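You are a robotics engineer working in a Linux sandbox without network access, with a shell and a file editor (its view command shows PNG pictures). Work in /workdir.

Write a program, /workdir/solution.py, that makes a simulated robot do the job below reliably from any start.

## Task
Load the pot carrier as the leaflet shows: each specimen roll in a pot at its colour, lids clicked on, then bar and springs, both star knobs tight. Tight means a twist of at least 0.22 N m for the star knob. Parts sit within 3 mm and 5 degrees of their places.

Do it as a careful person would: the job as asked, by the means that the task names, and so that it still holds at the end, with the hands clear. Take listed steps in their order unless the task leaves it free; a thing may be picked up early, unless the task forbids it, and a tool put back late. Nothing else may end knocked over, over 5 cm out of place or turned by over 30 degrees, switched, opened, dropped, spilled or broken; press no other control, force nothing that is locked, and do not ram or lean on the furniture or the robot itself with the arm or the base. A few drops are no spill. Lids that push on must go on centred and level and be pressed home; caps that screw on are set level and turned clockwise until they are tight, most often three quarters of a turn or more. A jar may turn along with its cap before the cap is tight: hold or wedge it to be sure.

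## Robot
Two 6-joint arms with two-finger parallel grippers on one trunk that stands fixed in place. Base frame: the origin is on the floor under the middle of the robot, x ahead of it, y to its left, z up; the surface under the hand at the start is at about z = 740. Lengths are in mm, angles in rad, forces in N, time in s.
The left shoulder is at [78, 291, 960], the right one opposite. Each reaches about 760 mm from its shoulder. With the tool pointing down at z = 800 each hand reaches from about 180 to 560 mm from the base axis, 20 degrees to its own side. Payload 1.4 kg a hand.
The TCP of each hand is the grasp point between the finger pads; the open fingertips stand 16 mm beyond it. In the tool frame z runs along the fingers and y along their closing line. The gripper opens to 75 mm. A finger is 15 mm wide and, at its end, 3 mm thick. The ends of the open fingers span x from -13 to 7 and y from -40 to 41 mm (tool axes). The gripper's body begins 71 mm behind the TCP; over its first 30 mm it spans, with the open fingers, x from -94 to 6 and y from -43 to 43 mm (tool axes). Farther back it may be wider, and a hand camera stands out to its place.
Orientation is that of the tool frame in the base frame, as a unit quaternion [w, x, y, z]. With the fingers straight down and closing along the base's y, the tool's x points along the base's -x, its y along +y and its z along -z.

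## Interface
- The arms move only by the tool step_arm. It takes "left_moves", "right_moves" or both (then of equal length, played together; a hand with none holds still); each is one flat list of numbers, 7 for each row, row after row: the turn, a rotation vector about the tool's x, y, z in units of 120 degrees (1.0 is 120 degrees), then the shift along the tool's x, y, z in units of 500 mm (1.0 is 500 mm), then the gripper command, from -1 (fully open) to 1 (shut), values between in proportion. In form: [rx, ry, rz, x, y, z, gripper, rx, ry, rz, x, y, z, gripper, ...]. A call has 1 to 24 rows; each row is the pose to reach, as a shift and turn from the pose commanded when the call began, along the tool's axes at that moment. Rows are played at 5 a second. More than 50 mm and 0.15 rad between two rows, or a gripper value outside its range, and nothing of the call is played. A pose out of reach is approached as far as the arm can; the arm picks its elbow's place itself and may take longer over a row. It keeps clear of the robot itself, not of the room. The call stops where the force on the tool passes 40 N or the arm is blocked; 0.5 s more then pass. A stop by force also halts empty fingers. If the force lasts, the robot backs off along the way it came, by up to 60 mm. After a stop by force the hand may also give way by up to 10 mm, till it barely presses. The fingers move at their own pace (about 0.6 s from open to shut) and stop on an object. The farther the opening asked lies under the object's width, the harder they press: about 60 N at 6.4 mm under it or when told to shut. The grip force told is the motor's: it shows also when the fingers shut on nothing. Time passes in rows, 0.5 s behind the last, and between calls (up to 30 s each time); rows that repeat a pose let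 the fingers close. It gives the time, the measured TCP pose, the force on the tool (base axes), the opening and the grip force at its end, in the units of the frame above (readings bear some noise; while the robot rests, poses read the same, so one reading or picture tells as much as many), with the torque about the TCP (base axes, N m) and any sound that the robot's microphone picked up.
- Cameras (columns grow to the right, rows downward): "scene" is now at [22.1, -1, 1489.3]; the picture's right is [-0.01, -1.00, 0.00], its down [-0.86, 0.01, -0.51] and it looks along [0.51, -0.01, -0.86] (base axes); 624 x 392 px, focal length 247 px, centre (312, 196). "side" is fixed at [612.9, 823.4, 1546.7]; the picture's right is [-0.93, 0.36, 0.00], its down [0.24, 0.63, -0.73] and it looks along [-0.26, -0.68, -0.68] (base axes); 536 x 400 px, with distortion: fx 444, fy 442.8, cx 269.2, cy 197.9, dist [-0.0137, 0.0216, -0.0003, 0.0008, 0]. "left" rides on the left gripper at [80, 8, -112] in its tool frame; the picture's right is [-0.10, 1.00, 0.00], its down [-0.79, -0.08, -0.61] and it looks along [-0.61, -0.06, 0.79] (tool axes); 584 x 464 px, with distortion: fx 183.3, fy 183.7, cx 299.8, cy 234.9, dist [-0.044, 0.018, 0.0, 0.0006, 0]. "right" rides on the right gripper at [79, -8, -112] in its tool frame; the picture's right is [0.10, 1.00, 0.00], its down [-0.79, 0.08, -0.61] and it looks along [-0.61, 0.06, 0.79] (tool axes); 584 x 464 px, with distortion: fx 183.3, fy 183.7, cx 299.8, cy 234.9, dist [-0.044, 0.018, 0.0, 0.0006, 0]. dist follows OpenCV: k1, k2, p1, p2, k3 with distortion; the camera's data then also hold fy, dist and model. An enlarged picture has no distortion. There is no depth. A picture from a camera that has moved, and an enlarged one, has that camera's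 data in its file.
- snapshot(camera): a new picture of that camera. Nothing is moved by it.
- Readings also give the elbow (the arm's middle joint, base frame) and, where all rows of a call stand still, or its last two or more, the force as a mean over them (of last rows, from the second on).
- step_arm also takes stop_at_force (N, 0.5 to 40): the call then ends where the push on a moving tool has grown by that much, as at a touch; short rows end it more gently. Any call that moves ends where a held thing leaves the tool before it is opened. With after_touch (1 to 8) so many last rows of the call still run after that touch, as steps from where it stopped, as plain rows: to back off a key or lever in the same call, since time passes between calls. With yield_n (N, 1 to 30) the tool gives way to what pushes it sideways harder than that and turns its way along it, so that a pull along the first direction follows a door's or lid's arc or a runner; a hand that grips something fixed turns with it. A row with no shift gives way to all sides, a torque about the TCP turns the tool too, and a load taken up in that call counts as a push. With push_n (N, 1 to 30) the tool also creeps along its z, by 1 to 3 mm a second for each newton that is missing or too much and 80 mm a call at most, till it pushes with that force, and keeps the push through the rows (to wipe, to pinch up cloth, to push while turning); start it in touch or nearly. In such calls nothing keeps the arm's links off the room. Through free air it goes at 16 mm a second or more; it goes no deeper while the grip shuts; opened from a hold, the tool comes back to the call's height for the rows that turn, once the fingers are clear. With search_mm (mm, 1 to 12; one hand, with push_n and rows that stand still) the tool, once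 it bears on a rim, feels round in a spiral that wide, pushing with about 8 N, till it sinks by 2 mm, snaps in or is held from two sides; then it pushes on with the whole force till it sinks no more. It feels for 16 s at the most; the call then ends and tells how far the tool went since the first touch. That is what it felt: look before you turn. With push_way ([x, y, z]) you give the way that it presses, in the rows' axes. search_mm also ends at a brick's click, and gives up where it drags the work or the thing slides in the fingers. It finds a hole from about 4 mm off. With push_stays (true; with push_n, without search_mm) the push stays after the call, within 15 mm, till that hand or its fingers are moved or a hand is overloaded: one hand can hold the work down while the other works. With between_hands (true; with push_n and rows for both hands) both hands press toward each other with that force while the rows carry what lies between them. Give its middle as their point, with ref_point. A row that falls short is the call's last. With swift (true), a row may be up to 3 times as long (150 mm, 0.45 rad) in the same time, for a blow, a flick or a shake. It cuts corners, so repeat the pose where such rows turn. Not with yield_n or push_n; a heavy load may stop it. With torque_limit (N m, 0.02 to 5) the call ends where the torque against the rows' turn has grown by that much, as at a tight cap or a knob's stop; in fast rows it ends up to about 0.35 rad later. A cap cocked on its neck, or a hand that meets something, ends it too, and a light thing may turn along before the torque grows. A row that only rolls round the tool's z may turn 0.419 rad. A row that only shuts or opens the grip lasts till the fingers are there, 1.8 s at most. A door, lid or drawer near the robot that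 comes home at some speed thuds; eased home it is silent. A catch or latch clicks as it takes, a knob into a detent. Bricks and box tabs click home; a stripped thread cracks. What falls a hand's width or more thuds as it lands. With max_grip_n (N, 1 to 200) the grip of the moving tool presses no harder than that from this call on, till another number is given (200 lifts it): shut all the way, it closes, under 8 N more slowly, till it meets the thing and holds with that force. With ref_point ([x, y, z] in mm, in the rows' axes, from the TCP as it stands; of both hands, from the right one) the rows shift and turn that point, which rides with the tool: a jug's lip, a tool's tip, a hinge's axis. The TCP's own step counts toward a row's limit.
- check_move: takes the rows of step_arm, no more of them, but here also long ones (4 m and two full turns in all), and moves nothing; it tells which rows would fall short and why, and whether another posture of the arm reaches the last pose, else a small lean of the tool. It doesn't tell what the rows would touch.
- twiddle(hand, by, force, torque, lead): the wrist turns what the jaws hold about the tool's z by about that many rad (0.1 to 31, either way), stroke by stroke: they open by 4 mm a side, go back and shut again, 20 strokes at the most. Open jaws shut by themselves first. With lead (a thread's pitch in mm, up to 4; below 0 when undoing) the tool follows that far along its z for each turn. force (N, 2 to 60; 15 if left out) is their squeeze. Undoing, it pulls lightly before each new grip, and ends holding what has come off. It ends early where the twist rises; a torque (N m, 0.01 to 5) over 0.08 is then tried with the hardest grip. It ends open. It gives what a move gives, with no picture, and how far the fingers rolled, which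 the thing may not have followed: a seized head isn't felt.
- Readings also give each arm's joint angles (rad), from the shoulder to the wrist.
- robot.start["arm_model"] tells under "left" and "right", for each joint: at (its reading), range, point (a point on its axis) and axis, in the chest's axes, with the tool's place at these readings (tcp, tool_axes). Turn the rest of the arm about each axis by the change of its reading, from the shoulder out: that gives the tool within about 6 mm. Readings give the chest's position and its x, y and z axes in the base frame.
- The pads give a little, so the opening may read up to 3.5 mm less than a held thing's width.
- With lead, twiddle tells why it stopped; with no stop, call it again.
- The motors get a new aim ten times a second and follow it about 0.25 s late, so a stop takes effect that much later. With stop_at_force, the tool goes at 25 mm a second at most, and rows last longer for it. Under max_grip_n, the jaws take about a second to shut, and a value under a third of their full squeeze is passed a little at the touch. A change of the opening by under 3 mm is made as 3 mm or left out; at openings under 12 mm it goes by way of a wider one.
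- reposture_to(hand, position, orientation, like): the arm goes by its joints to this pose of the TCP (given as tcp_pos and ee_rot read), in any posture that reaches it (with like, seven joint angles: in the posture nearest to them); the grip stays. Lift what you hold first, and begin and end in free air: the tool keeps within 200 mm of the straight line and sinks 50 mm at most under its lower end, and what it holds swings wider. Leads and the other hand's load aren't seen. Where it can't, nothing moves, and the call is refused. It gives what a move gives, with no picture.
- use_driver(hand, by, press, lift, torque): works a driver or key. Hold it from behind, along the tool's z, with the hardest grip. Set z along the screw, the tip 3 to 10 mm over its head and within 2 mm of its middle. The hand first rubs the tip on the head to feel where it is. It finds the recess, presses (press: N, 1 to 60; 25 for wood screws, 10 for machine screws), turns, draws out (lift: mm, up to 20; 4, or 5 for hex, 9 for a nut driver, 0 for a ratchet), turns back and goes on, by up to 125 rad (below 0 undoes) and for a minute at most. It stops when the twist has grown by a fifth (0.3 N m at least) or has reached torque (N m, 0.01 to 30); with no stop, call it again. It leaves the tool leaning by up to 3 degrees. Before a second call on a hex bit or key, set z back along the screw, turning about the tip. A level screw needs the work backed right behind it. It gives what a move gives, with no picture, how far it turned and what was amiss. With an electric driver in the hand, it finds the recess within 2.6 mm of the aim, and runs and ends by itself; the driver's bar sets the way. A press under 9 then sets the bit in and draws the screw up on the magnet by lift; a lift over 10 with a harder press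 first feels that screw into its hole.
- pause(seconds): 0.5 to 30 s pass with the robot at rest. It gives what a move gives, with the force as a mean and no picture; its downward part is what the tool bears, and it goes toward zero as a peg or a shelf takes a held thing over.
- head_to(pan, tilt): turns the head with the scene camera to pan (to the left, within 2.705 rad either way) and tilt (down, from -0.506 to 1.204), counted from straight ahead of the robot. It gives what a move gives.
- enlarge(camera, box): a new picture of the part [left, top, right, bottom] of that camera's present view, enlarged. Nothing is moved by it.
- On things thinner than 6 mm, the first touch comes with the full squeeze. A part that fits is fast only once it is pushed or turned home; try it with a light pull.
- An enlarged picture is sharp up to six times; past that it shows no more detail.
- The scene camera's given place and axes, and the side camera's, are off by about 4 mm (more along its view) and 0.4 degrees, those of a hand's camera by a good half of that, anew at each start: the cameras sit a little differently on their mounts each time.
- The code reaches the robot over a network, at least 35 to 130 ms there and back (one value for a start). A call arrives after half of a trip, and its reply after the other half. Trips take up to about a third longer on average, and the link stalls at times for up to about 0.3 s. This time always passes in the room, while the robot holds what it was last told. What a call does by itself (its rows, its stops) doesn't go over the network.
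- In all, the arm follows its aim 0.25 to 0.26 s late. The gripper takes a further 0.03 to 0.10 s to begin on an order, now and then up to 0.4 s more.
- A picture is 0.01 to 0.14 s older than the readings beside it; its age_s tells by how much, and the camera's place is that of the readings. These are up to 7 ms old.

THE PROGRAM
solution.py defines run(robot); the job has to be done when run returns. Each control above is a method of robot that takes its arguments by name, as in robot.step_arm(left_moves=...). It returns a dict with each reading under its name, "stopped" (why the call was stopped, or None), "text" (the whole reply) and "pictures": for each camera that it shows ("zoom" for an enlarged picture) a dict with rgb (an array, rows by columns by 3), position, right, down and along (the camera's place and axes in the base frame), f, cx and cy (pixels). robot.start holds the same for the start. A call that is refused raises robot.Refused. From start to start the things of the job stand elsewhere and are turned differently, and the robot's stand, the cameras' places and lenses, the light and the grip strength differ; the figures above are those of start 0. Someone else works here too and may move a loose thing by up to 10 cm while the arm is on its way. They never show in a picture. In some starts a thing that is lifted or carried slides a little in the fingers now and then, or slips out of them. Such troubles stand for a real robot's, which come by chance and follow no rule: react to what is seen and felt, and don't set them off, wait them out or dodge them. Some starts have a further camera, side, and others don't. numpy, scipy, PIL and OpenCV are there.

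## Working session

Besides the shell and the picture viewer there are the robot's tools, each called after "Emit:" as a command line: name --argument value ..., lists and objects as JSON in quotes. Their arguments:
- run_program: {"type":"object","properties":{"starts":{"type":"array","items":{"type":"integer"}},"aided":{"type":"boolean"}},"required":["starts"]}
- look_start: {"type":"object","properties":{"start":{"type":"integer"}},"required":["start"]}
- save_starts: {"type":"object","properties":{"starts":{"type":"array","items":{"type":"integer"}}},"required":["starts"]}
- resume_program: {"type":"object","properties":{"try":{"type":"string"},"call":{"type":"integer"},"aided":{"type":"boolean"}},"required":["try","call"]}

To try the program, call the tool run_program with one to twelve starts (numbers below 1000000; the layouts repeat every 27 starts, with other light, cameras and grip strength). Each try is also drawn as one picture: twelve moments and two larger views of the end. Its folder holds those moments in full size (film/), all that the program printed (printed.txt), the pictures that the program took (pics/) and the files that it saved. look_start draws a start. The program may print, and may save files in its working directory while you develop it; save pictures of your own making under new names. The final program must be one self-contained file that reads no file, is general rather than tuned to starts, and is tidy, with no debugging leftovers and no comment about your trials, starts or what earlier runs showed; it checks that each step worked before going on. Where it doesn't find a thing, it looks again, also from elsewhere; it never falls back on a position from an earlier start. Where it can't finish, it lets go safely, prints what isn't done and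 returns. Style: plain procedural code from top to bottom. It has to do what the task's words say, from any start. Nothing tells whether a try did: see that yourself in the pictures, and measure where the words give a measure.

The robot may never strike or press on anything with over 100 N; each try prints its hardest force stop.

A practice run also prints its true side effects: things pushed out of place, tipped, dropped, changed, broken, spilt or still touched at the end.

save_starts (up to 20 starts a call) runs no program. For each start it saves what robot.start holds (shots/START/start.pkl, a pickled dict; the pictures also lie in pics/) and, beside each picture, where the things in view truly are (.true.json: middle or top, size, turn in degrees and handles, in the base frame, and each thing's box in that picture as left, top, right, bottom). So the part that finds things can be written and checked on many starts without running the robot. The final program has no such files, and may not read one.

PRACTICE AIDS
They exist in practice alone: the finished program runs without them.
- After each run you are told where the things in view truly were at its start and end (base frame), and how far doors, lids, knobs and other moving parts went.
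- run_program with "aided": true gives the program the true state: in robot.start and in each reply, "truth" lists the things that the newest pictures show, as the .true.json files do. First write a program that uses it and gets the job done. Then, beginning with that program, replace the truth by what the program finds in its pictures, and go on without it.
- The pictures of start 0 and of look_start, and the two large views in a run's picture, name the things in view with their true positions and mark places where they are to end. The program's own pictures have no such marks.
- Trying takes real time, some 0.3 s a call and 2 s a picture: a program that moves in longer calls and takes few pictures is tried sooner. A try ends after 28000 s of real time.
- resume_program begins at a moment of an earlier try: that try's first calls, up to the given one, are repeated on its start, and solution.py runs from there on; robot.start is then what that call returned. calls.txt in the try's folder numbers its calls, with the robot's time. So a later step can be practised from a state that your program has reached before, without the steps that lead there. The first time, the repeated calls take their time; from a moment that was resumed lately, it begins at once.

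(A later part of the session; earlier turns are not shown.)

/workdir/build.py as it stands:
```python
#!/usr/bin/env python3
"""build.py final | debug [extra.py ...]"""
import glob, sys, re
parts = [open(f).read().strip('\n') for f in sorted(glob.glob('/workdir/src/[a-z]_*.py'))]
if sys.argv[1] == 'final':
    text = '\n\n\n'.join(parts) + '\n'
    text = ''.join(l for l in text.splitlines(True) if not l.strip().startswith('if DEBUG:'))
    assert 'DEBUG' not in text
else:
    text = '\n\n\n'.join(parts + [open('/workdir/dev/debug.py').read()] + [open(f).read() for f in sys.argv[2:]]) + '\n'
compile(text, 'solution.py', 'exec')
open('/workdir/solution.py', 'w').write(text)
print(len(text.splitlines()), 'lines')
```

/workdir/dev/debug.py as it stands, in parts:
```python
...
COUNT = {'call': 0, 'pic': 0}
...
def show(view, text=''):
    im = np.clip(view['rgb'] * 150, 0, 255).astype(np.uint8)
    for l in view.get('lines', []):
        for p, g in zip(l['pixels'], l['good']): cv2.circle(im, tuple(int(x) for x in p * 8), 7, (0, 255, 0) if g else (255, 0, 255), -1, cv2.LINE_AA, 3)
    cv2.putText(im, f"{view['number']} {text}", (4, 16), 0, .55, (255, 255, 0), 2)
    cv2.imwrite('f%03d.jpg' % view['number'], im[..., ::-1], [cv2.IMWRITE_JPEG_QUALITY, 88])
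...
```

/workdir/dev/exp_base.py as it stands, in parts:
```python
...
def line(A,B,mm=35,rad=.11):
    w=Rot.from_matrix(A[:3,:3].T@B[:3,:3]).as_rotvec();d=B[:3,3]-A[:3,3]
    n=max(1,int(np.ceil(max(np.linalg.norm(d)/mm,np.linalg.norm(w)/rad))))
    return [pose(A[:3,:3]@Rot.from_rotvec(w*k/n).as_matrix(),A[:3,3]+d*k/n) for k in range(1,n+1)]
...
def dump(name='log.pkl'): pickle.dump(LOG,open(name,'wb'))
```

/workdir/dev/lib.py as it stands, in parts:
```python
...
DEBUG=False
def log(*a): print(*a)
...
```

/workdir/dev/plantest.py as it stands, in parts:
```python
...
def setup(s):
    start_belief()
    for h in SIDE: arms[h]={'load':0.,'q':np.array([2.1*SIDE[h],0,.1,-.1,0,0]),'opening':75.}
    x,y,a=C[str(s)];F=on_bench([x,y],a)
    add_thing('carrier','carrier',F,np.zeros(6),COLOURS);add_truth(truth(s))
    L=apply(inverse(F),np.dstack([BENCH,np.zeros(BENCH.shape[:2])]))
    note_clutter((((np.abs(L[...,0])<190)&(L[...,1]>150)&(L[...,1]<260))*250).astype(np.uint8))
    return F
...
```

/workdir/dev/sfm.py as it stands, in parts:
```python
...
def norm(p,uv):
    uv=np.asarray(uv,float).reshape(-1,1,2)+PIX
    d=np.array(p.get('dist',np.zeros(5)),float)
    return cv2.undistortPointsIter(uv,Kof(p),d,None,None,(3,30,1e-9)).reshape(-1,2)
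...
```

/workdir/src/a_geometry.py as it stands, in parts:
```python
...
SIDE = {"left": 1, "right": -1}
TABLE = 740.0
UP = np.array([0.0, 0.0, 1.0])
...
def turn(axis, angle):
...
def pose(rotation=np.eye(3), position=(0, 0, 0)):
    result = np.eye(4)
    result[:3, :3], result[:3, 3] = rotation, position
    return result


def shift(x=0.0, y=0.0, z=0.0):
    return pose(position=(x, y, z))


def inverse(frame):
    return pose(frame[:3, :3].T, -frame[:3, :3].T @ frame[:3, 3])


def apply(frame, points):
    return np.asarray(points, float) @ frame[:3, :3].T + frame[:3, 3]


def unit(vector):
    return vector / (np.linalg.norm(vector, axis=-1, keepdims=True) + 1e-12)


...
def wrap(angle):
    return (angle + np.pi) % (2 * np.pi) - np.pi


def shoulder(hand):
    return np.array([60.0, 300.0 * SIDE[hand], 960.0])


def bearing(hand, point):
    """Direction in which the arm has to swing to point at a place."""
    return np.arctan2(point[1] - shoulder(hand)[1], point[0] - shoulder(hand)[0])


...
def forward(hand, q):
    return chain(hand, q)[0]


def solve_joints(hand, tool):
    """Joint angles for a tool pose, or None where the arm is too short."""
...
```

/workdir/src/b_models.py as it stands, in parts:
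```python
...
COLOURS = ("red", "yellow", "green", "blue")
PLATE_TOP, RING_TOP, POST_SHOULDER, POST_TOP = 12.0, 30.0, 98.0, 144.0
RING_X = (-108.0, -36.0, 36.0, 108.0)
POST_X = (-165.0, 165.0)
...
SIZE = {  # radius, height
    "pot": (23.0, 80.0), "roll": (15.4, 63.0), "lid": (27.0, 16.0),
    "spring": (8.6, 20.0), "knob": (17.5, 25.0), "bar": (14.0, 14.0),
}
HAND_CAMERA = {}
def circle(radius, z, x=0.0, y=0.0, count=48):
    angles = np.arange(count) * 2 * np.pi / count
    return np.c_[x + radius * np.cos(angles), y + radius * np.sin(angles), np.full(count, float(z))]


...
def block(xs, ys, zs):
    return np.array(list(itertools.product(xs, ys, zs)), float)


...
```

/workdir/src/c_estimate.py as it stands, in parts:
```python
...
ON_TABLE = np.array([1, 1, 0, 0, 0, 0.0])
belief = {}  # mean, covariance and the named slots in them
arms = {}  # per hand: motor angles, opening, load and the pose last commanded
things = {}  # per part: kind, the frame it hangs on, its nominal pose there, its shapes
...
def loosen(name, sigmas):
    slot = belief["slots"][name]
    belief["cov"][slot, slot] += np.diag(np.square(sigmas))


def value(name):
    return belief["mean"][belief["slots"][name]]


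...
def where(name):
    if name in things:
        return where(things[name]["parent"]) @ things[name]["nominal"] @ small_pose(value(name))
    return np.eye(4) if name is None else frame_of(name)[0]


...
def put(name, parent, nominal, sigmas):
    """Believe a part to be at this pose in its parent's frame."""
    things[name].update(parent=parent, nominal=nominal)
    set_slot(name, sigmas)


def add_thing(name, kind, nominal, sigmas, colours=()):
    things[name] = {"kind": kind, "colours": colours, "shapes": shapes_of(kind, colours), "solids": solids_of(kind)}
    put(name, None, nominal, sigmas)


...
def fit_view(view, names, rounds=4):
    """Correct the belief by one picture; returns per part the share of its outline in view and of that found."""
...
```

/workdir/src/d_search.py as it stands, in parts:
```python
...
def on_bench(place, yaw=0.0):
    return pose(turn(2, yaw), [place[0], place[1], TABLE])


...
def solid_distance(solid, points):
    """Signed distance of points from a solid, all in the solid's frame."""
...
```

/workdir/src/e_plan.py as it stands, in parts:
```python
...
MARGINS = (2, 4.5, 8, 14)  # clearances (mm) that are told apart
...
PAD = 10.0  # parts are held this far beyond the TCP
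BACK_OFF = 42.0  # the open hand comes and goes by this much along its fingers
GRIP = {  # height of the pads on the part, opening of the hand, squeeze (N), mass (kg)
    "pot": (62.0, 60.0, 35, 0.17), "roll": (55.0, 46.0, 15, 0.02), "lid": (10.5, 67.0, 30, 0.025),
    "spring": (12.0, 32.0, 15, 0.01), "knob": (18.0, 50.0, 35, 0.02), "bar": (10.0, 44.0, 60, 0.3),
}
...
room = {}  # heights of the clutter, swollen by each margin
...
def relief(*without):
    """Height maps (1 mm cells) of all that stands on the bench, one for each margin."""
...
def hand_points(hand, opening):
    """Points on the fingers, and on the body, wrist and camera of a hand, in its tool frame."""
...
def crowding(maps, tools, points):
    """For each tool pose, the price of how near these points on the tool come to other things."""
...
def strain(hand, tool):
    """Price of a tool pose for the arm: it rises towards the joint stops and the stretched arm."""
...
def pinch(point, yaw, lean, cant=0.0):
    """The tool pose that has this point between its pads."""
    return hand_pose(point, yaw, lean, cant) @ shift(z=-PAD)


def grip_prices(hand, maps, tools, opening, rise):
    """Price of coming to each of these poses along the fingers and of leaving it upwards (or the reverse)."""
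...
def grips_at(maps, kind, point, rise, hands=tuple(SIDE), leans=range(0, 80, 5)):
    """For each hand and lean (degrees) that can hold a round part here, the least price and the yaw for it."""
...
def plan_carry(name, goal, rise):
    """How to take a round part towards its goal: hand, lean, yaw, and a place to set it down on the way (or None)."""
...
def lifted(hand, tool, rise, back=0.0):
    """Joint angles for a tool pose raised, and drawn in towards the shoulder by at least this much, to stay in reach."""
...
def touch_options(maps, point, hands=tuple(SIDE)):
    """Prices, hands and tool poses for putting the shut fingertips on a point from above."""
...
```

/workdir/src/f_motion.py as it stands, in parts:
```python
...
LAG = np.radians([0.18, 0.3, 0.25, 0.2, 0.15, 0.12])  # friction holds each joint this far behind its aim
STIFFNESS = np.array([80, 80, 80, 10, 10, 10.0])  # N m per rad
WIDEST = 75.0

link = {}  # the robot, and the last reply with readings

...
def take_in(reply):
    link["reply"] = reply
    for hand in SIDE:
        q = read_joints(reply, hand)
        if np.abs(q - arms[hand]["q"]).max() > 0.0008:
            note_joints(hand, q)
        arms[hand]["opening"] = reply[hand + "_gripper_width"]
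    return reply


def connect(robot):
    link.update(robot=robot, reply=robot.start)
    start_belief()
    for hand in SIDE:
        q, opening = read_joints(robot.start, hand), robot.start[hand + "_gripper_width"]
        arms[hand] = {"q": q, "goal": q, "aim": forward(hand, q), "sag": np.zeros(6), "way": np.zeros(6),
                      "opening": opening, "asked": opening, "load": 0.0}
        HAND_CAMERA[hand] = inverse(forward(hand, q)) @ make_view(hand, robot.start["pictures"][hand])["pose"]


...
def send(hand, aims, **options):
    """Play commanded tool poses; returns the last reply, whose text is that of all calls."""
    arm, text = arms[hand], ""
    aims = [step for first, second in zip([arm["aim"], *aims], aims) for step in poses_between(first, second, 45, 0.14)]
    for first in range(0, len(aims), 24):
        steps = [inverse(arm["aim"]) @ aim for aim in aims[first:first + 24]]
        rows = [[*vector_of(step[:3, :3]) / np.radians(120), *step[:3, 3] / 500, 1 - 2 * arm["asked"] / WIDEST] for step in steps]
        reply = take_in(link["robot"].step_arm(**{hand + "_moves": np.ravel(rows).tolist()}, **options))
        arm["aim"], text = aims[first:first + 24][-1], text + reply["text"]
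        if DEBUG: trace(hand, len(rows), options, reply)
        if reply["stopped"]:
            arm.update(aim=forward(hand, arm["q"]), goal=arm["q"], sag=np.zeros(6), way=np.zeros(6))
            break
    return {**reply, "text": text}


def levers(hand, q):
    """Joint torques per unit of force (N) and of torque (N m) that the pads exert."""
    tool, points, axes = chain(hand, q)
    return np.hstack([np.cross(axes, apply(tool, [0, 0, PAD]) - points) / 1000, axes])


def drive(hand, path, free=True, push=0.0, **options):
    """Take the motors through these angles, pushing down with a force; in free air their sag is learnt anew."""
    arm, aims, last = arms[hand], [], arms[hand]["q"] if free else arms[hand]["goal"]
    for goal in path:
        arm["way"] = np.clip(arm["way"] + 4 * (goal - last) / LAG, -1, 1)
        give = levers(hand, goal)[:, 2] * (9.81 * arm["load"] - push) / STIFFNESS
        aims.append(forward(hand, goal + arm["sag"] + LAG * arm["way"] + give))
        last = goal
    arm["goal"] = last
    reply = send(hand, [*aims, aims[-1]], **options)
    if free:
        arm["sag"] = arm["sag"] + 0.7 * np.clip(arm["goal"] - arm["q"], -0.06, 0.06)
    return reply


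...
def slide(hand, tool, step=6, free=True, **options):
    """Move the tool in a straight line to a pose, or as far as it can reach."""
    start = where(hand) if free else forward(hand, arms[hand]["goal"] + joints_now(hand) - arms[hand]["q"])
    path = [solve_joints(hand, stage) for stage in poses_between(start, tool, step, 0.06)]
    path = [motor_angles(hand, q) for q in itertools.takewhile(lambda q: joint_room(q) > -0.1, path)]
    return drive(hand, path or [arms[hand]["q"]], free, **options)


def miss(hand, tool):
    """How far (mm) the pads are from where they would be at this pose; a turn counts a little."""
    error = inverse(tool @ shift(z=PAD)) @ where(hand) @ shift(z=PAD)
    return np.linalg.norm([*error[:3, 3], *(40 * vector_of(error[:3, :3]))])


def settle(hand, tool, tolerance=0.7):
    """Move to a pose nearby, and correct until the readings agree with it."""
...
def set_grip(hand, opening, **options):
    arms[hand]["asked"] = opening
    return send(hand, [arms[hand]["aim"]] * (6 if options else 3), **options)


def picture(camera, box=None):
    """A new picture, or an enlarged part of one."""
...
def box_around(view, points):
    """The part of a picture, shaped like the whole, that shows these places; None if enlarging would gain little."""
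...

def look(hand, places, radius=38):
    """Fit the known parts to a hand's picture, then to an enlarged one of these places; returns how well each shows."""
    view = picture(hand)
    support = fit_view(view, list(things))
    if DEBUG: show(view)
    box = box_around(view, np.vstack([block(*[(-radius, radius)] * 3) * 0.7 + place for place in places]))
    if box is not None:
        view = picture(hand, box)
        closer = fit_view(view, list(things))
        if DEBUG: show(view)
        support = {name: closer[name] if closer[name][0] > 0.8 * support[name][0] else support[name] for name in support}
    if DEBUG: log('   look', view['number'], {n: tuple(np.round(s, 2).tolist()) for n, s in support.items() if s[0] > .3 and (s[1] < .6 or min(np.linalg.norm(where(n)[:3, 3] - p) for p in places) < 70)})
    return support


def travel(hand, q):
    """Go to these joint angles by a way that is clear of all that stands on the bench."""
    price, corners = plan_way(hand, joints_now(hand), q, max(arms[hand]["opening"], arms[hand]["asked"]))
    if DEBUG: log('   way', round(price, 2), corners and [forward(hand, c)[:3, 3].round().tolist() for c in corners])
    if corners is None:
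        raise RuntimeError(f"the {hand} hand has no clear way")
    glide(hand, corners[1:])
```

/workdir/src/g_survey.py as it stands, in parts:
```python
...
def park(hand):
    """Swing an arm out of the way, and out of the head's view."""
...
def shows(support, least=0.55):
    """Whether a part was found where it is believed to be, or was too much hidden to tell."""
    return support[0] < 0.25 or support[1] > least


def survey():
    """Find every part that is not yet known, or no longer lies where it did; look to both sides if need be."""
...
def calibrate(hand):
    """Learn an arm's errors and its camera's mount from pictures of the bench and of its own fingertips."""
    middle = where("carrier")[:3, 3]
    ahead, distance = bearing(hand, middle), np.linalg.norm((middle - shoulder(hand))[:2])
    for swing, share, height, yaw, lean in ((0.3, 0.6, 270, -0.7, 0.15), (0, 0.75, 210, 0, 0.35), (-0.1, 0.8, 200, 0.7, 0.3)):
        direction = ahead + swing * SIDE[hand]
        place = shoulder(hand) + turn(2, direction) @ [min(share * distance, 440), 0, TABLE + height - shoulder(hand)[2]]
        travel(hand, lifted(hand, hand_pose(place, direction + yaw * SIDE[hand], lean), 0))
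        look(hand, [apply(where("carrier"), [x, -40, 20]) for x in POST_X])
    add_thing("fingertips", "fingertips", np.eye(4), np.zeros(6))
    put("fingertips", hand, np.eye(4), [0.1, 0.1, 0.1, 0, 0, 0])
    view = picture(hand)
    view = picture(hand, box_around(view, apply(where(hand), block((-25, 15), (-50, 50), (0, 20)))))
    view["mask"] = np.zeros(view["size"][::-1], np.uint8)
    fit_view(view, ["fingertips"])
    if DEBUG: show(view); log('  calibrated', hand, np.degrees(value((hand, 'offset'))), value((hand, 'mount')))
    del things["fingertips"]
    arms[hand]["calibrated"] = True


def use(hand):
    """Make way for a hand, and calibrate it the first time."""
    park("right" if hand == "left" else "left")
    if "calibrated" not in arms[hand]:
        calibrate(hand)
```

```bash
cd /workdir && tail -n 3 runs/014_start3/log.txt | cut -c1-900; python3 - <<'EOF'
import pickle
d=pickle.load(open('/workdir/shots/0/start.pkl','rb'))
print([j['range'] for j in d['arm_model']['right']['joints']] if 'joints' in d['arm_model']['right'] else d['arm_model']['right'])
EOF
```

```text
push 12 [1.0, -0.2, -0.5] dq [ 0.  0. -0.  0. -0.  0.] dp 0 rot 0 [2.87 0.89 1.49]
   way 0.5 [[657.0, -400.0, 797.0], [628.0, -395.0, 995.0], [-54.0, -495.0, 1019.0], [-54.0, -495.0, 1019.0]]
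   call 83 t 125.2 right 24 {} F [0.3, -0.4, 0.4] M [0.02, -0.02, -0.02] w 0.0 42.5 None ["right hand out of reach, approached as far as the arm can: row 11 (row 11: the arm can't take that pose from this posture; short by 8.0 mm and 0.0 rad)"]
{'at': [-0.47525, 0.09931, 0.0, 1.5598, 1.47568, 1.58179, -0.47316], 'range': [[-2.58309, 3.01942], [-1.53589, 2.05949], [0.0, 0.0], [0.03491, 3.05433], [-1.53589, 1.53589], [0.03491, 3.10669], [-2.05949, 2.05949]], 'point': [[60.0, -300.0, -40.9], [77.8, -309.1, 0.0], [77.8, -309.1, 0.0], [101.1, -321.1, 262.7], [322.8, -435.2, 300.9], [358.3, -453.5, 227.1], [323.2, -435.9, 191.6]], 'axis': [[0.0, 0.0, 1.0], [0.4576, 0.8892, 0.0], [0.0, 0.0, 0.0], [0.4576, 0.8892, 0.0], [0.4576, 0.8892, 0.0], [-0.8892, 0.4575, -0.0068], [0.001, -0.0129, -0.9999]], 'slides': [False, False, False, False, False, False, False], 'tcp': [279.4, -437.5, 60.5], 'tool_axes': [[-1.0, 0.0022, -0.001], [0.0022, 0.9999, -0.0129], [0.001, -0.0129, -0.9999]]}
```

```bash
cd /workdir
python3 - <<'EOF'
s=open('src/f_motion.py').read()
s=s.replace('''def drive(hand, path, free=True''','''def give(hand, q, push):
    """How far the aims must lie beyond the joints to bear the load and push down, aslant if the wrist is too weak."""
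    per_newton = levers(hand, q)[:, :3]
    slant = np.zeros(2)
    if push * np.abs(per_newton[3:5, 2]).max() > WRIST_TORQUE:
        slant = np.linalg.lstsq(per_newton[3:5, :2], per_newton[3:5, 2])[0] * (push - WRIST_TORQUE / np.abs(per_newton[3:5, 2]).max())
    return per_newton @ [*slant, 9.81 * arms[hand]["load"] - push] / STIFFNESS


def exerted(hand):
    """Force and torque that the pads exert, told from how far the joints are held off their aims."""
    arm = arms[hand]
    aim = solve_joints(hand, arm["aim"])
    torques = STIFFNESS * ((arm["q"] if aim is None else aim) - arm["q"] - arm["sag"] - LAG * arm["way"])
    weights = 1 / (STIFFNESS * LAG)
    return np.linalg.lstsq(np.vstack([levers(hand, arm["q"]) * weights[:, None], np.diag([0.1, 0.1, 0.1, 8, 8, 0.5])]),
                           np.r_[torques * weights, np.zeros(6)])[0]


def drive(hand, path, free=True''')
s=s.replace('''        give = levers(hand, goal)[:, 2] * (9.81 * arm["load"] - push) / STIFFNESS
        aims.append(forward(hand, goal + arm["sag"] + LAG * arm["way"] + give))''','''        aims.append(forward(hand, goal + arm["sag"] + LAG * arm["way"] + give(hand, goal, push)))''')
s=s.replace('''WIDEST = 75.0
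''','''WRIST_TORQUE = 0.85  # N m; a wrist joint that has to hold much more counts as blocked
WIDEST = 75.0
''')
s=s.replace('''link = {}  # the robot, and the last reply with readings''','''link = {}  # the robot, the last reply with readings, and the number of snaps heard''')
s=s.replace('''    link["reply"] = reply
''','''    link["reply"] = reply
    link["snaps"] += any(line.startswith("heard") and ("snap" in line or "click" in line) for line in reply["text"].splitlines())
''')
s=s.replace("link.update(robot=robot, reply=robot.start)","link.update(robot=robot, reply=robot.start, snaps=0)")
s=s.replace('''    """Play commanded tool poses; returns the last reply, whose text is that of all calls."""
    arm, text = arms[hand], ""''','''    """Play commanded tool poses; returns the last reply."""
    arm = arms[hand]''')
s=s.replace('''arm["aim"], text = aims[first:first + 24][-1], text + reply["text"]''','''arm["aim"] = aims[first:first + 24][-1]''')
s=s.replace('''    return {**reply, "text": text}''','''    return reply''')
s=s.replace("block(*[(-radius, radius)] * 3) * 0.7 + place","circle(radius, 0, count=12) + place")
s=s.replace("def look(hand, places, radius=38):","def look(hand, places, radius):")
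s=s.replace('''def travel(hand, q):''','''def look_from_head(places, radius):
    """Fit the known parts to enlarged pictures of these places from the head; returns how well each part shows."""
    whole, shares = picture("scene"), []
    for place in places:
        view = picture("scene", box_around(whole, circle(radius, 0, count=12) + place))
        shares.append(fit_view(view, list(things)))
        if DEBUG: show(view)
    return {name: max(share[name] for share in shares) for name in things}


def travel(hand, q):''')
open('src/f_motion.py','w').write(s)

s=open('src/g_survey.py').read()
s=s.replace('''look(hand, [apply(where("carrier"), [x, -40, 20]) for x in POST_X])''','''look(hand, [apply(where("carrier"), [x, -40, 20]) for x in POST_X], 30)''')
open('src/g_survey.py','w').write(s)

s=open('src/b_models.py').read()
s=s.replace('''PLATE_TOP, RING_TOP, POST_SHOULDER, POST_TOP = 12.0, 30.0, 98.0, 144.0''','''PLATE_TOP, RING_TOP, POST_SHOULDER, POST_TOP = 12.0, 30.0, 98.0, 144.0
LID_SEAT, BAR_SEAT = 71.0, 99.0  # over the pot's foot, and over the bench''')
open('src/b_models.py','w').write(s)

s=open('src/e_plan.py').read()
s=s.replace('"bar": (10.0, 44.0, 60, 0.3)','"bar": (10.0, 40.0, 60, 0.4)')
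s+='''

def plan_drag(name):
    """How to draw a lid to where it can be taken: the hand, its pose on the lid, and the shift; None if there is no way."""
    maps, start = relief(name), where(name)[:3, 3]
    hand = min(SIDE, key=lambda hand: np.linalg.norm(start - shoulder(hand)))
    inward = np.r_[unit((shoulder(hand) - start)[:2]), 0]
    touches = touch_options(maps, start + 10 * inward + SIZE["lid"][1] * UP, [hand])
    rim, fingers, best = circle(SIZE["lid"][0], 1), hand_points(hand, 0), (np.inf, None)
    for angle, length in itertools.product(np.radians([0, 25, -25, 50, -50, 75, -75]), (40, 70, 100, 130)):
        way = np.outer(np.linspace(0.2, 1, 5), length * turn(2, angle) @ inward)
        price = 0.3 * abs(angle) + length / 200 + crowding(maps, [shift(*(start + step)) for step in way], rim).max()
        if touches and price < best[0]:
            moving = [touch + crowding(maps, [shift(*step) @ tool for step in way], fingers).max() + strain(hand, shift(*way[-1]) @ tool)
                      for touch, _, tool in touches]
            taking = grips_at(maps, "lid", start + way[-1] + GRIP["lid"][0] * UP, 12, [hand], range(10, 46, 5))
            price += min(moving) + min(taking.values(), default=(np.inf,))[0]
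            best = min(best, (price, (hand, touches[np.argmin(moving)][2], way[-1])), key=lambda plan: plan[0])
    if DEBUG: log('   drag plan', best[0], best[1] and best[1][2])
    return best[1]


def bar_frame():
    """The lying bar's pose, with its x along the carrier's."""
    frame = where("bar")
    return frame if frame[:3, 0] @ where("carrier")[:3, 0] > 0 else frame @ pose(turn(2, np.pi))


def over_posts(height, cant, flip):
    """A pose of the bar on the posts' line, its top rolled towards the robot."""
    return where("carrier") @ shift(z=height) @ pose(turn(0, cant) @ turn(2, flip))


def plan_bar():
    """The hand, the way round and the lean by which the bar gets over the posts with the least cant."""
    lying, bare, best = relief(), relief("bar"), (np.inf, None)
    cants = np.radians(np.arange(0, 13))
    for hand, flip, lean in itertools.product(SIDE, (0, np.pi), np.radians(np.arange(-28, 45, 4))):
        grip = pinch(GRIP["bar"][0] * UP, 0, lean)
        taking = grip_prices(hand, lying, [bar_frame() @ pose(turn(2, flip)) @ grip], GRIP["bar"][1], 12)[0]
        leaving = grip_prices(hand, bare, [over_posts(BAR_SEAT, cant, flip) @ grip for cant in cants], GRIP["bar"][1], POST_TOP + 4 - BAR_SEAT)
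        price = taking + leaving + 30 * cants + 2 * lean**2
        best = min(best, (price.min(), (hand, flip, lean, cants[price.argmin()])), key=lambda plan: plan[0])
    if DEBUG: log('bar plan', round(best[0], 2), best[1] and (best[1][0], np.degrees(best[1][1:])))
    return best[1]
'''
open('src/e_plan.py','w').write(s)
EOF
cat > dev/plan2.py <<'EOF'
from plantest import *
import lib
for s in eval(sys.argv[1]):
    F=setup(s);t=time.time()
    b=[n for n in things if n.startswith('bar')]
    if not b: continue
    T=where(b[0]);del things[b[0]];add_thing('bar','bar',T,np.zeros(6))
    for k,n in enumerate([n for n in things if n.startswith('pot')]): put(n,None,F@shift(RING_X[k],0,12),np.zeros(6))
    for n in [n for n in things if n.startswith('roll')]: del things[n]
    for k,n in enumerate([n for n in things if n.startswith('lid')]): put(n,None,F@shift(RING_X[k],0,83),np.zeros(6))
    print(s,F[:2,3].round(),(inverse(F)@T)[:2,3].round(),end=' ');lib.DEBUG=True;plan_bar();lib.DEBUG=False
EOF
cd dev;  export OMP_NUM_THREADS=1 OPENBLAS_NUM_THREADS=1; (python3 plan2.py "range(0,14)" > /tmp/a.txt 2>&1 &  python3 plan2.py "range(14,27)" > /tmp/b.txt 2>&1; wait); cat /tmp/a.txt /tmp/b.txt
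```

```text
0 [549.   0.] [ -21. -122.] bar plan 4.85 ('left', array([180., -28.,   0.]))
1 [549.  50.] [ 26. -96.] bar plan 4.0 ('left', array([180., -28.,   0.]))
2 [450.  50.] [ -46. -167.] bar plan 1.54 ('left', array([ 0., 12.,  0.]))
3 [ 549. -101.] [  33. -132.] bar plan 2.22 ('right', array([  0., -28.,   0.]))
4 [499. -50.] [-24. -80.] bar plan inf None
5 [599. -50.] [  16. -172.] bar plan 10.56 ('right', array([  0., -28.,   9.]))
6 [499.  -0.] [  26. -140.] bar plan 2.53 ('left', array([ 0., 32.,  0.]))
7 [424. 424.] [  30. -129.] bar plan 1.45 ('left', array([0., 0., 0.]))
8 [ 499. -100.] [  36. -112.] bar plan 1.72 ('right', array([180.,  20.,   0.]))
9 [500. -50.] [  13. -108.] bar plan 1.97 ('right', array([180.,  28.,   0.]))
10 [ 549. -100.] [ -14. -165.] bar plan 2.59 ('right', array([  0., -28.,   0.]))
11 [ 549. -100.] [-17. -75.] bar plan inf None
12 [499.  50.] [  25. -120.] bar plan 1.97 ('left', array([ 0., 28.,  0.]))
13 [549. -50.] [   7. -153.] bar plan 3.66 ('right', array([  0., -28.,   0.]))
14 [449. -49.] [ -15. -141.] bar plan 1.54 ('right', array([180.,  12.,   0.]))
15 [449.  50.] [  19. -111.] bar plan 1.54 ('left', array([ 0., 12.,  0.]))
16 [499. -51.] [  81. -143.] bar plan 1.97 ('right', array([180.,  28.,   0.]))
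17 [ 549. -100.] [   8. -107.] bar plan 4.21 ('right', array([180.,  36.,   3.]))
18 [ 599. -100.] [  30. -115.] bar plan 9.23 ('right', array([  0., -28.,   8.]))
19 [548. -50.] [   4. -101.] bar plan 3.02 ('right', array([  0., -28.,   0.]))
20 [549.  49.] [  50. -121.] bar plan 3.58 ('left', array([180., -28.,   0.]))
21 [499.  50.] [  25. -166.] bar plan 1.97 ('left', array([ 0., 28.,  0.]))
22 [450. -50.] [ -9. -97.] bar plan 1.54 ('right', array([180.,  12.,   0.]))
23 [459. 388.] [  35. -153.] bar plan 1.46 ('left', array([0., 4., 0.]))
24 [499. -50.] [  35. -163.] bar plan 1.97 ('right', array([180.,  28.,   0.]))
25 [499.  50.] [ -36. -136.] bar plan 1.97 ('left', array([ 0., 28.,  0.]))
26 [499. -50.] [  50. -160.] bar plan 1.97 ('right', array([180.,  28.,   0.]))
```

```bash
cd /workdir && python3 - <<'EOF'
s=open('src/e_plan.py').read()
old=s[s.index("def bar_frame():"):s.index("def over_posts(")]
new='''def bar_grip(flip, lean):
    """The tool pose for taking the lying bar; its far finger keeps to the middle of the gap before the carrier."""
    frame = where("bar")
    frame = frame if frame[:3, 0] @ where("carrier")[:3, 0] > 0 else frame @ pose(turn(2, np.pi))
    gap = solid_distance(things["carrier"]["solids"][-1], apply(inverse(where("carrier")), frame[:3, 3])) - SIZE["bar"][0]
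    aside = max(GRIP["bar"][1] / 2 - SIZE["bar"][0] - max(gap - 3, 3) / 2, 0)
    return frame @ pinch([0, -aside, GRIP["bar"][0]], flip, lean)


'''
s=s.replace(old,new)
s=s.replace('''    cants = np.radians(np.arange(0, 13))
''','''    for layer, margin in zip(lying, MARGINS):
        layer[layer <= PLATE_TOP + margin + 1] = 0
    cants = np.radians(np.arange(0, 13))
''')
s=s.replace("[bar_frame() @ pose(turn(2, flip)) @ grip]","[bar_grip(flip, lean)]")
open('src/e_plan.py','w').write(s)
EOF
cat > src/h_handle.py <<'EOF'
# ----------------------------------------------------------------------------
# Taking a part, setting it down, pressing and turning it
# ----------------------------------------------------------------------------

TRIES = np.vstack([np.zeros((2, 3)), circle(1.2, 0, count=6)[[0, 3, 1, 4, 2, 5]], circle(2.3, 0, count=8)[[0, 4, 2, 6, 1, 5, 3, 7]]])
TIGHT = 0.4  # N m, with a reserve over the 0.22 that is asked for


def middle_of(name):
    return apply(where(name), [0, 0, SIZE[things[name]["kind"]][1] / 2])


def look_at(hand, name, *places):
    """Look at a part, and at further places, from a hand; returns whether the part is where it is believed to be."""
    radius, height = SIZE[things[name]["kind"]]
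    ends = [apply(where(name), [0, 0, z]) for z in (0, height)]
    return shows(look(hand, [*ends, *places], 120 if name == "bar" else radius + 16)[name], 0.45)


def come_over(hand, name, tool_for, opening):
    """Bring the hand above a pose and then to it, looking at the part each time; False if it is not there."""
    use(hand)
    arms[hand]["asked"] = opening
    lowest = apply(tool_for(), hand_points(hand, opening))[:, 2].min()
    travel(hand, lifted(hand, tool_for(), max(TABLE + 100 - lowest, 25)))
    if things[name]["parent"] is None:
        loosen(name, ON_TABLE * 1.5)
    if not look_at(hand, name):
        return False
    slide(hand, tool_for(), 12)
    return look_at(hand, name)


def take_hold(hand, name):
    """Note that a part now rides in a hand: midway between the pads, and square to them."""
    tool, kind = where(hand), things[name]["kind"]
    across = tool[:3, 1]
    along = unit(np.cross(across, UP))
    axes = np.array([along, across, np.cross(along, across)]).T
    pads = apply(tool, [0, 0, PAD])
    offset = axes.T @ (where(name)[:3, 3] - pads) * [1, 0, 1]
    put(name, hand, inverse(tool) @ pose(axes, pads + axes @ offset), [0.6, 0.25, 0.6, 0.006, 0.015, 0.008 * (kind == "bar")])
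    arms[hand]["load"] = GRIP[kind][3]


def let_go(hand, name, parent, frame, sigmas):
    """Open the hand, and note where the part is left."""
    arms[hand]["load"] = 0.0
    drive(hand, [arms[hand]["goal"]], free=False)
    set_grip(hand, GRIP[things[name]["kind"]][1])
    put(name, parent, inverse(where(parent)) @ frame, sigmas)


def holds(hand, name):
    return abs(arms[hand]["opening"] - 2 * SIZE[things[name]["kind"]][0] + 1.5) < 5


def back_off(hand):
    slide(hand, where(hand) @ shift(z=-BACK_OFF))


def pick(hand, name, tool_for):
    """Take a part off the bench; False if it is not where it was, or does not come with the hand."""
    kind = things[name]["kind"]
    if not come_over(hand, name, lambda: tool_for() @ shift(z=-BACK_OFF), GRIP[kind][1]):
        return False
    settle(hand, tool_for() @ shift(z=-(16 if kind == "bar" else BACK_OFF)), 0.7 if kind == "bar" else 2.0)
    slide(hand, tool_for(), free=False)
    if miss(hand, tool_for()) > 6 or not look_at(hand, name):
        back_off(hand)
        return False
    if kind != "bar":
        settle(hand, tool_for(), 1.0)
    set_grip(hand, 0, max_grip_n=GRIP[kind][2])
    lying = where(name)
    take_hold(hand, name)
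    if holds(hand, name):
        slide(hand, shift(z=14) @ where(hand), 4)
        if DEBUG: log('   mass', round(exerted(hand)[2] / 9.81, 3))
    if holds(hand, name):
        return True
    let_go(hand, name, None, lying, ON_TABLE * 5)
    back_off(hand)
    return False


def carrying(hand, name, frame):
    """The tool pose that puts the held part at a pose."""
    return frame @ inverse(where(name)) @ where(hand)


def yaw_prices(hand, name, place, rise):
    """Yaws at which a held round part could be set down at a place, and their prices."""
    offsets = np.radians(np.arange(-108, 109, 6))
    yaws = bearing(hand, place) + offsets
    tools = [carrying(hand, name, pose(turn(2, yaw), place)) for yaw in yaws]
    return yaws, grip_prices(hand, relief(), tools, GRIP[things[name]["kind"]][1], rise) + 0.25 * offsets**2


def line_up(hand, name, frame_for, height):
    """Hold a part at this height over its place, judged by looking at both."""
    for _ in range(3):
        settle(hand, carrying(hand, name, shift(z=height) @ frame_for()))
        look_at(hand, name, apply(frame_for(), [0, 0, height]))
        if name == "bar":
            look_from_head([apply(where("carrier"), [0.6 * x, -20, 110]) for x in POST_X], 110)
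        if DEBUG: log('   in hand', value(name)[:3], np.degrees(value(name)[3:]), 'miss', round(miss(hand, carrying(hand, name, shift(z=height) @ frame_for())), 2))
        if miss(hand, carrying(hand, name, shift(z=height) @ frame_for())) < 1.5:
            break


def insert(hand, name, frame_for, rim):
    """Bring a held part over its place and lower it past a rim of this height; where it catches, try a little aside."""
    travel(hand, lifted(hand, carrying(hand, name, shift(z=rim + 4) @ frame_for()), 14))
    loosen(name, [0.3, 0.05, 0.8, 0, 0.015, 0])
    look_at(hand, name, apply(frame_for(), [0, 0, rim]))
    for number, aside in enumerate(TRIES):
        if not holds(hand, name):
            return False
        if number % 4 < 1 or number == 1:
            line_up(hand, name, frame_for, rim + 4)
        tool = shift(*aside) @ carrying(hand, name, frame_for())
        settle(hand, shift(z=rim + 4) @ tool, 0.6)
        slide(hand, shift(z=max(rim - 7, 0)) @ tool, 3, free=False, push=0.3)
        if DEBUG: log('   peck', number, rim, (where(name) - frame_for())[:3, 3])
        if where(name)[2, 3] - frame_for()[2, 3] < max(rim - 4, 3):
            slide(hand, tool, 4, free=False, push=1.5)
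            if DEBUG: log('   down', (where(name) - frame_for())[:3, 3])
            if where(name)[2, 3] - frame_for()[2, 3] < 4.5:
                return True
    return False


def press_home(hand, before):
    """Push down harder and harder until a snap is heard; returns whether there was one."""
    push = 0
    while push < 30 and link["snaps"] == before:
        push += 3
        if drive(hand, [arms[hand]["goal"]], free=False, push=push)["stopped"]:
            push = 0
            break
        if DEBUG: log('   push', push, link['reply'][hand + '_wrist_force'], (forward(hand, arms[hand]['q']) - forward(hand, arms[hand]['goal']))[:3, 3])
    for lighter in range(push - 8, -8, -8):
        drive(hand, [arms[hand]["goal"]], free=False, push=max(lighter, 0))
    return link["snaps"] > before


def touch(hand, name, tool):
    """Put the shut fingertips on a part, at a pose given for where the part is now believed to be."""
    offset = tool[:3, 3] - where(name)[:3, 3]
    tool_for = lambda height: pose(tool[:3, :3], where(name)[:3, 3] + offset + height * UP)
    if not come_over(hand, name, lambda: tool_for(12), 0):
        return False
    settle(hand, tool_for(5), 1.2)
    slide(hand, tool_for(0), 3, free=False, push=2)
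    return True


def drag(name):
    """Draw a lid over the bench to where it can be taken; False if there is no way."""
    plan = plan_drag(name)
    if plan is None:
        return False
    hand, tool, way = plan
    if touch(hand, name, tool):
        slide(hand, shift(*way) @ where(hand), 5, free=False, push=3)
        slide(hand, shift(z=25) @ where(hand))
        put(name, None, shift(*0.9 * way) @ where(name), ON_TABLE * 8)
        if look_at(hand, name):
            return True
    survey()
    return True


def screw_down(hand, name, frame_for):
    """Turn a held knob clockwise about its post, stroke by stroke, until it is tight."""
    yaws, prices = yaw_prices(hand, name, frame_for(0)[:3, 3], 0)
    yaw = np.arctan2(where(name)[1, 0], where(name)[0, 0])
    low = high = np.argmin(np.abs(wrap(yaws - yaw)))
    yaw = yaws[low] + wrap(yaw - yaws[low])
    while low > 0 and prices[low - 1] < prices.min() + 2.5:
        low -= 1
    while high < len(yaws) - 1 and prices[high + 1] < prices.min() + 2.5:
        high += 1
    log('   strokes', np.degrees([yaws[low], yaw, yaws[high]]), prices)
    total = 0
    for stroke in range(14):
        while yaw > yaws[low]:
            yaw -= 0.06
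            total += 0.06
            reply = slide(hand, carrying(hand, name, frame_for(yaw)), free=False, push=2)
            twist = -exerted(hand)[5]
            log('   turn', round(np.degrees(total)), 'lag', round(np.degrees(wrap(np.arctan2(where(name)[1, 0], where(name)[0, 0]) - yaw)), 1), (where(name) - frame_for(yaw))[:3, 3], exerted(hand), reply[hand + '_moment'], arms[hand]['opening'])
            if twist > TIGHT or reply["stopped"]:
                return True
        set_grip(hand, GRIP["knob"][1])
        back = np.pi / 7 * np.floor((yaws[high] - yaw) / (np.pi / 7))
        for stage in np.linspace(yaw, yaw + back, 6)[1:]:
            slide(hand, carrying(hand, name, frame_for(stage)))
        yaw += back
        settle(hand, carrying(hand, name, frame_for(yaw)))
        picture(hand, [200, 130, 400, 289])
        set_grip(hand, 0, max_grip_n=GRIP["knob"][2])
    return False
EOF
cat > src/i_job.py <<'EOF'
# ----------------------------------------------------------------------------
# The job
# ----------------------------------------------------------------------------


def loose(kind):
    return [name for name in things if things[name]["kind"] == kind and things[name]["parent"] is None]


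def easiest(names):
    """Of several like parts, the one that is easiest to take."""
    def price(name):
        kind = things[name]["kind"]
        return min(grips_at(relief(name), kind, where(name)[:3, 3] + GRIP[kind][0] * UP, 12).values(), default=(np.inf,))[0]
    return min(names, key=price)


def best_yaw(hand, name, place, rise):
    yaws, prices = yaw_prices(hand, name, place, rise)
    if DEBUG: log('   yaw', round(np.degrees(yaws[prices.argmin()] - bearing(hand, place))), prices.min())
    return yaws[prices.argmin()]


def fetch(names, goal, rise):
    """Take one of these round parts in a way that suits its goal; returns the hand, the part and the yaw to set it at."""
    for _ in range(8):
        name = easiest(names)
        kind = things[name]["kind"]
        price, hand, lean, yaw, stop = plan_carry(name, goal, rise)
        if DEBUG: log('fetch', name, where(name)[:2, 3], round(price, 2), hand, lean, yaw and round(np.degrees(yaw - bearing(hand, where(name)[:3, 3]))), stop)
        if kind == "lid" and price > 4 and drag(name):
            continue
        if not np.isfinite(price):
            raise RuntimeError(f"the {name} is out of reach")
        if not pick(hand, name, lambda: pinch(where(name)[:3, 3] + GRIP[kind][0] * UP, yaw, np.radians(lean))):
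            survey()
        elif stop is None:
            return hand, name, best_yaw(hand, name, goal, rise)
        else:
            frame = pose(turn(2, best_yaw(hand, name, stop, 12)), stop)
            insert(hand, name, lambda: frame, 3)
            let_go(hand, name, None, on_bench(where(name)[:3, 3]), ON_TABLE * 1.5)
            back_off(hand)
            look_at(hand, name)
    raise RuntimeError(f"cannot take the {name}")


def seat(parent, point, yaw):
    """An upright pose at a point of another part."""
    return pose(turn(2, yaw), apply(where(parent), point))


def load_pot(x):
    point, rim = [x, 0, PLATE_TOP], RING_TOP - PLATE_TOP
    hand, name, yaw = fetch(loose("pot"), apply(where("carrier"), point), rim + 4)
    done = insert(hand, name, lambda: seat("carrier", point, yaw), rim)
    let_go(hand, name, "carrier", seat("carrier", point, yaw), ON_TABLE * 0.6)
    back_off(hand)
    log('placed', name, done, look_at(hand, name), value(name))
    return name


def load_roll(pot, colour):
    point, rim = [0, 0, 39], 41
    hand, name, yaw = fetch([colour + " roll"], apply(where(pot), point), rim + 4)
    done = insert(hand, name, lambda: seat(pot, point, yaw), rim)
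    let_go(hand, name, pot, seat(pot, [0, 0, 4], yaw), ON_TABLE * 2)
    things[name]["shapes"] = []
    back_off(hand)
    log('placed', name, done, look_at(hand, pot))


def load_lid(pot):
    point, rim = [0, 0, LID_SEAT + 2], SIZE["pot"][1] - LID_SEAT - 2
    hand, name, yaw = fetch(loose("lid"), apply(where(pot), point), rim + 4)
    before = link["snaps"]
    done = insert(hand, name, lambda: seat(pot, point, yaw), rim)
    snapped = press_home(hand, before)
    let_go(hand, name, pot, seat(pot, [0, 0, LID_SEAT], yaw), [0.5, 0.5, 2, 0.02, 0.02, 0])
    things[pot]["shapes"] = things[pot]["shapes"][1:]
    back_off(hand)
    log('placed', name, done, snapped, look_at(hand, name), value(name))
    if not snapped:
        options = touch_options(relief(name), apply(where(name), [0, 0, SIZE["lid"][1]]))
        _, hand, tool = min(options, key=lambda option: option[0] + 20 * np.abs(levers(option[1], solve_joints(*option[1:]))[3:5, 2]).max())
        touch(hand, name, tool)
        log('pressed', press_home(hand, before))
        slide(hand, shift(z=25) @ where(hand))


def load_bar():
    hand, flip, lean, cant = plan_bar()
    if not pick(hand, "bar", lambda: bar_grip(flip, lean)):
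        raise RuntimeError("bar")
    done = insert(hand, "bar", lambda: over_posts(BAR_SEAT, cant, flip), POST_TOP - BAR_SEAT)
    let_go(hand, "bar", "carrier", over_posts(BAR_SEAT, 0, 0), [0.6, 0.6, 1, 0.01, 0.003, 0.003])
    back_off(hand)
    log('placed bar', done, look_at(hand, "bar"), value("bar"))


def load_spring(x):
    point = [x, 0, BAR_SEAT + SIZE["bar"][1]]
    rim = POST_TOP - point[2]
    hand, name, yaw = fetch(loose("spring"), apply(where("carrier"), point), rim + 4)
    done = insert(hand, name, lambda: seat("carrier", point, yaw), rim)
    let_go(hand, name, "carrier", seat("carrier", point, yaw), [1, 1, 1, 0, 0, 0])
    back_off(hand)
    log('placed', name, done, look_at(hand, name), value(name))


def load_knob(x):
    point = [x, 0, POST_TOP - 8]
    hand, name, yaw = fetch(loose("knob"), apply(where("carrier"), point), 12)
    travel(hand, lifted(hand, carrying(hand, name, shift(z=12) @ seat("carrier", point, yaw)), 14))
    line_up(hand, name, lambda: seat("carrier", point, yaw), 12)
    for z in (10, 8, 6, 4, 2, 0, -2):
        slide(hand, shift(z=z) @ carrying(hand, name, seat("carrier", point, yaw)), free=False, push=1)
        log('   knob down', z, (where(name) - seat("carrier", point, yaw))[:3, 3], exerted(hand))
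    point[2] = where(name)[2, 3] - TABLE
    picture(hand, [200, 130, 400, 289])
    done = screw_down(hand, name, lambda yaw: seat("carrier", point, yaw))
    let_go(hand, name, "carrier", seat("carrier", point, yaw), [1, 1, 3, 0, 0, 0])
    back_off(hand)
    log('placed', name, done, look_at(hand, name), value(name))


def run(robot):
    connect(robot)
    try:
        survey()
        pots = {x: load_pot(x) for x in RING_X[::-1]}
        for x, colour in zip(RING_X, things["carrier"]["colours"]):
            load_roll(pots[x], colour)
        for x in RING_X:
            load_lid(pots[x])
        checkpoint('lids')
        load_bar()
        for x in POST_X:
            load_spring(x)
        checkpoint('springs')
        for x in POST_X:
            load_knob(x)
        for hand in SIDE:
            park(hand)
        look_from_head([where("carrier")[:3, 3] + 80 * UP], 220)
    except RuntimeError as error:
        print("Not done:", error)
EOF
cat >> dev/debug.py <<'EOF'
def checkpoint(tag):
    log('checkpoint', tag, link['reply']['time_s'])
    pickle.dump(dict(belief=belief, arms=arms, things=things, cams=HAND_CAMERA, room=room, snaps=link['snaps'], count=COUNT, reply={k: v for k, v in link['reply'].items() if k != 'pictures'}), open(f'cp_{tag}.pkl', 'wb'))
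def restore(robot, path):
    S = pickle.load(open(path, 'rb'))
    belief.update(S['belief']); arms.update(S['arms']); things.update(S['things']); HAND_CAMERA.update(S['cams']); room.update(S['room'])
    link.update(robot=robot, reply=S['reply'], snaps=S['snaps'])
EOF
./build.py debug; cd dev; python3 plan2.py "[4,11,1]"
```

```text
1747 lines
4 [499. -50.] [-24. -80.] bar plan 4.1 ('right', array([180.,  24.,   0.]))
11 [ 549. -100.] [-17. -75.] bar plan inf None
1 [549.  50.] [ 26. -96.] bar plan 4.0 ('left', array([180., -28.,   0.]))
```

Emit:
run_program --starts '[15]'

```text
start 15: the program ran to its end; ended at 3226 s after 2345 calls; force stops 0; side effects: none; picture: runs/015_start15/film.png
truly, at the start (base frame, mm): small test pot middle [300.0, 382.0, 780.0], turned -134.0 degrees; red specimen roll middle [260.0, 303.0, 772.0], turned -47.0 degrees; small test pot middle [413.0, 288.0, 780.0], turned -37.0 degrees; yellow specimen roll middle [403.0, 411.0, 772.0], turned 98.0 degrees; small test pot middle [521.0, 466.0, 780.0], turned 129.0 degrees; green specimen roll middle [318.0, 299.0, 772.0], turned 83.0 degrees; small test pot middle [522.0, 212.0, 780.0], turned -52.0 degrees; blue specimen roll middle [266.0, 502.0, 772.0], turned 118.0 degrees; clamp bar middle [338.0, 31.0, 747.0], turned -96.0 degrees; clamp spring middle [209.0, -165.0, 750.0], turned -72.0 degrees; clamp spring middle [312.0, -389.0, 750.0], turned 120.0 degrees; test pot lid middle [424.0, -172.0, 748.0], turned -25.0 degrees; test pot lid middle [411.0, -305.0, 748.0], turned 37.0 degrees; test pot lid middle [549.0, -142.0, 748.0], turned -105.0 degrees; test pot lid middle [517.0, -294.0, 748.0], turned -94.0 degrees; star knob middle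 [257.0, -256.0, 752.0], turned 79.0 degrees
truly, at the end (base frame, mm): small test pot middle [449.0, -58.0, 792.0], turned 161.0 degrees; red specimen roll middle [449.0, 158.0, 788.0], turned -80.0 degrees; small test pot middle [449.0, 13.0, 792.0], turned -113.0 degrees; small test pot middle [449.0, 86.0, 792.0], turned 40.0 degrees; green specimen roll middle [445.0, 14.0, 788.0], turned 46.0 degrees; small test pot middle [450.0, 158.0, 792.0], turned -31.0 degrees; blue specimen roll middle [448.0, -54.0, 788.0], turned 58.0 degrees; clamp bar middle [449.0, 50.0, 846.0], turned -90.0 degrees; clamp spring middle [450.0, 215.0, 863.0], turned -12.0 degrees; clamp spring middle [450.0, -115.0, 863.0], turned 130.0 degrees; test pot lid middle [449.0, -58.0, 831.0], turned 103.0 degrees; test pot lid middle [450.0, 158.0, 831.0], turned 87.0 degrees; test pot lid middle [449.0, 13.0, 831.0], turned -72.0 degrees; test pot lid middle [449.0, 86.0, 831.0], turned -49.0 degrees; star knob middle [450.0, -115.0, 886.0], turned 45.0 degrees; star knob middle [450.0, 215.0, 886.0], turned -3.0 degrees
```

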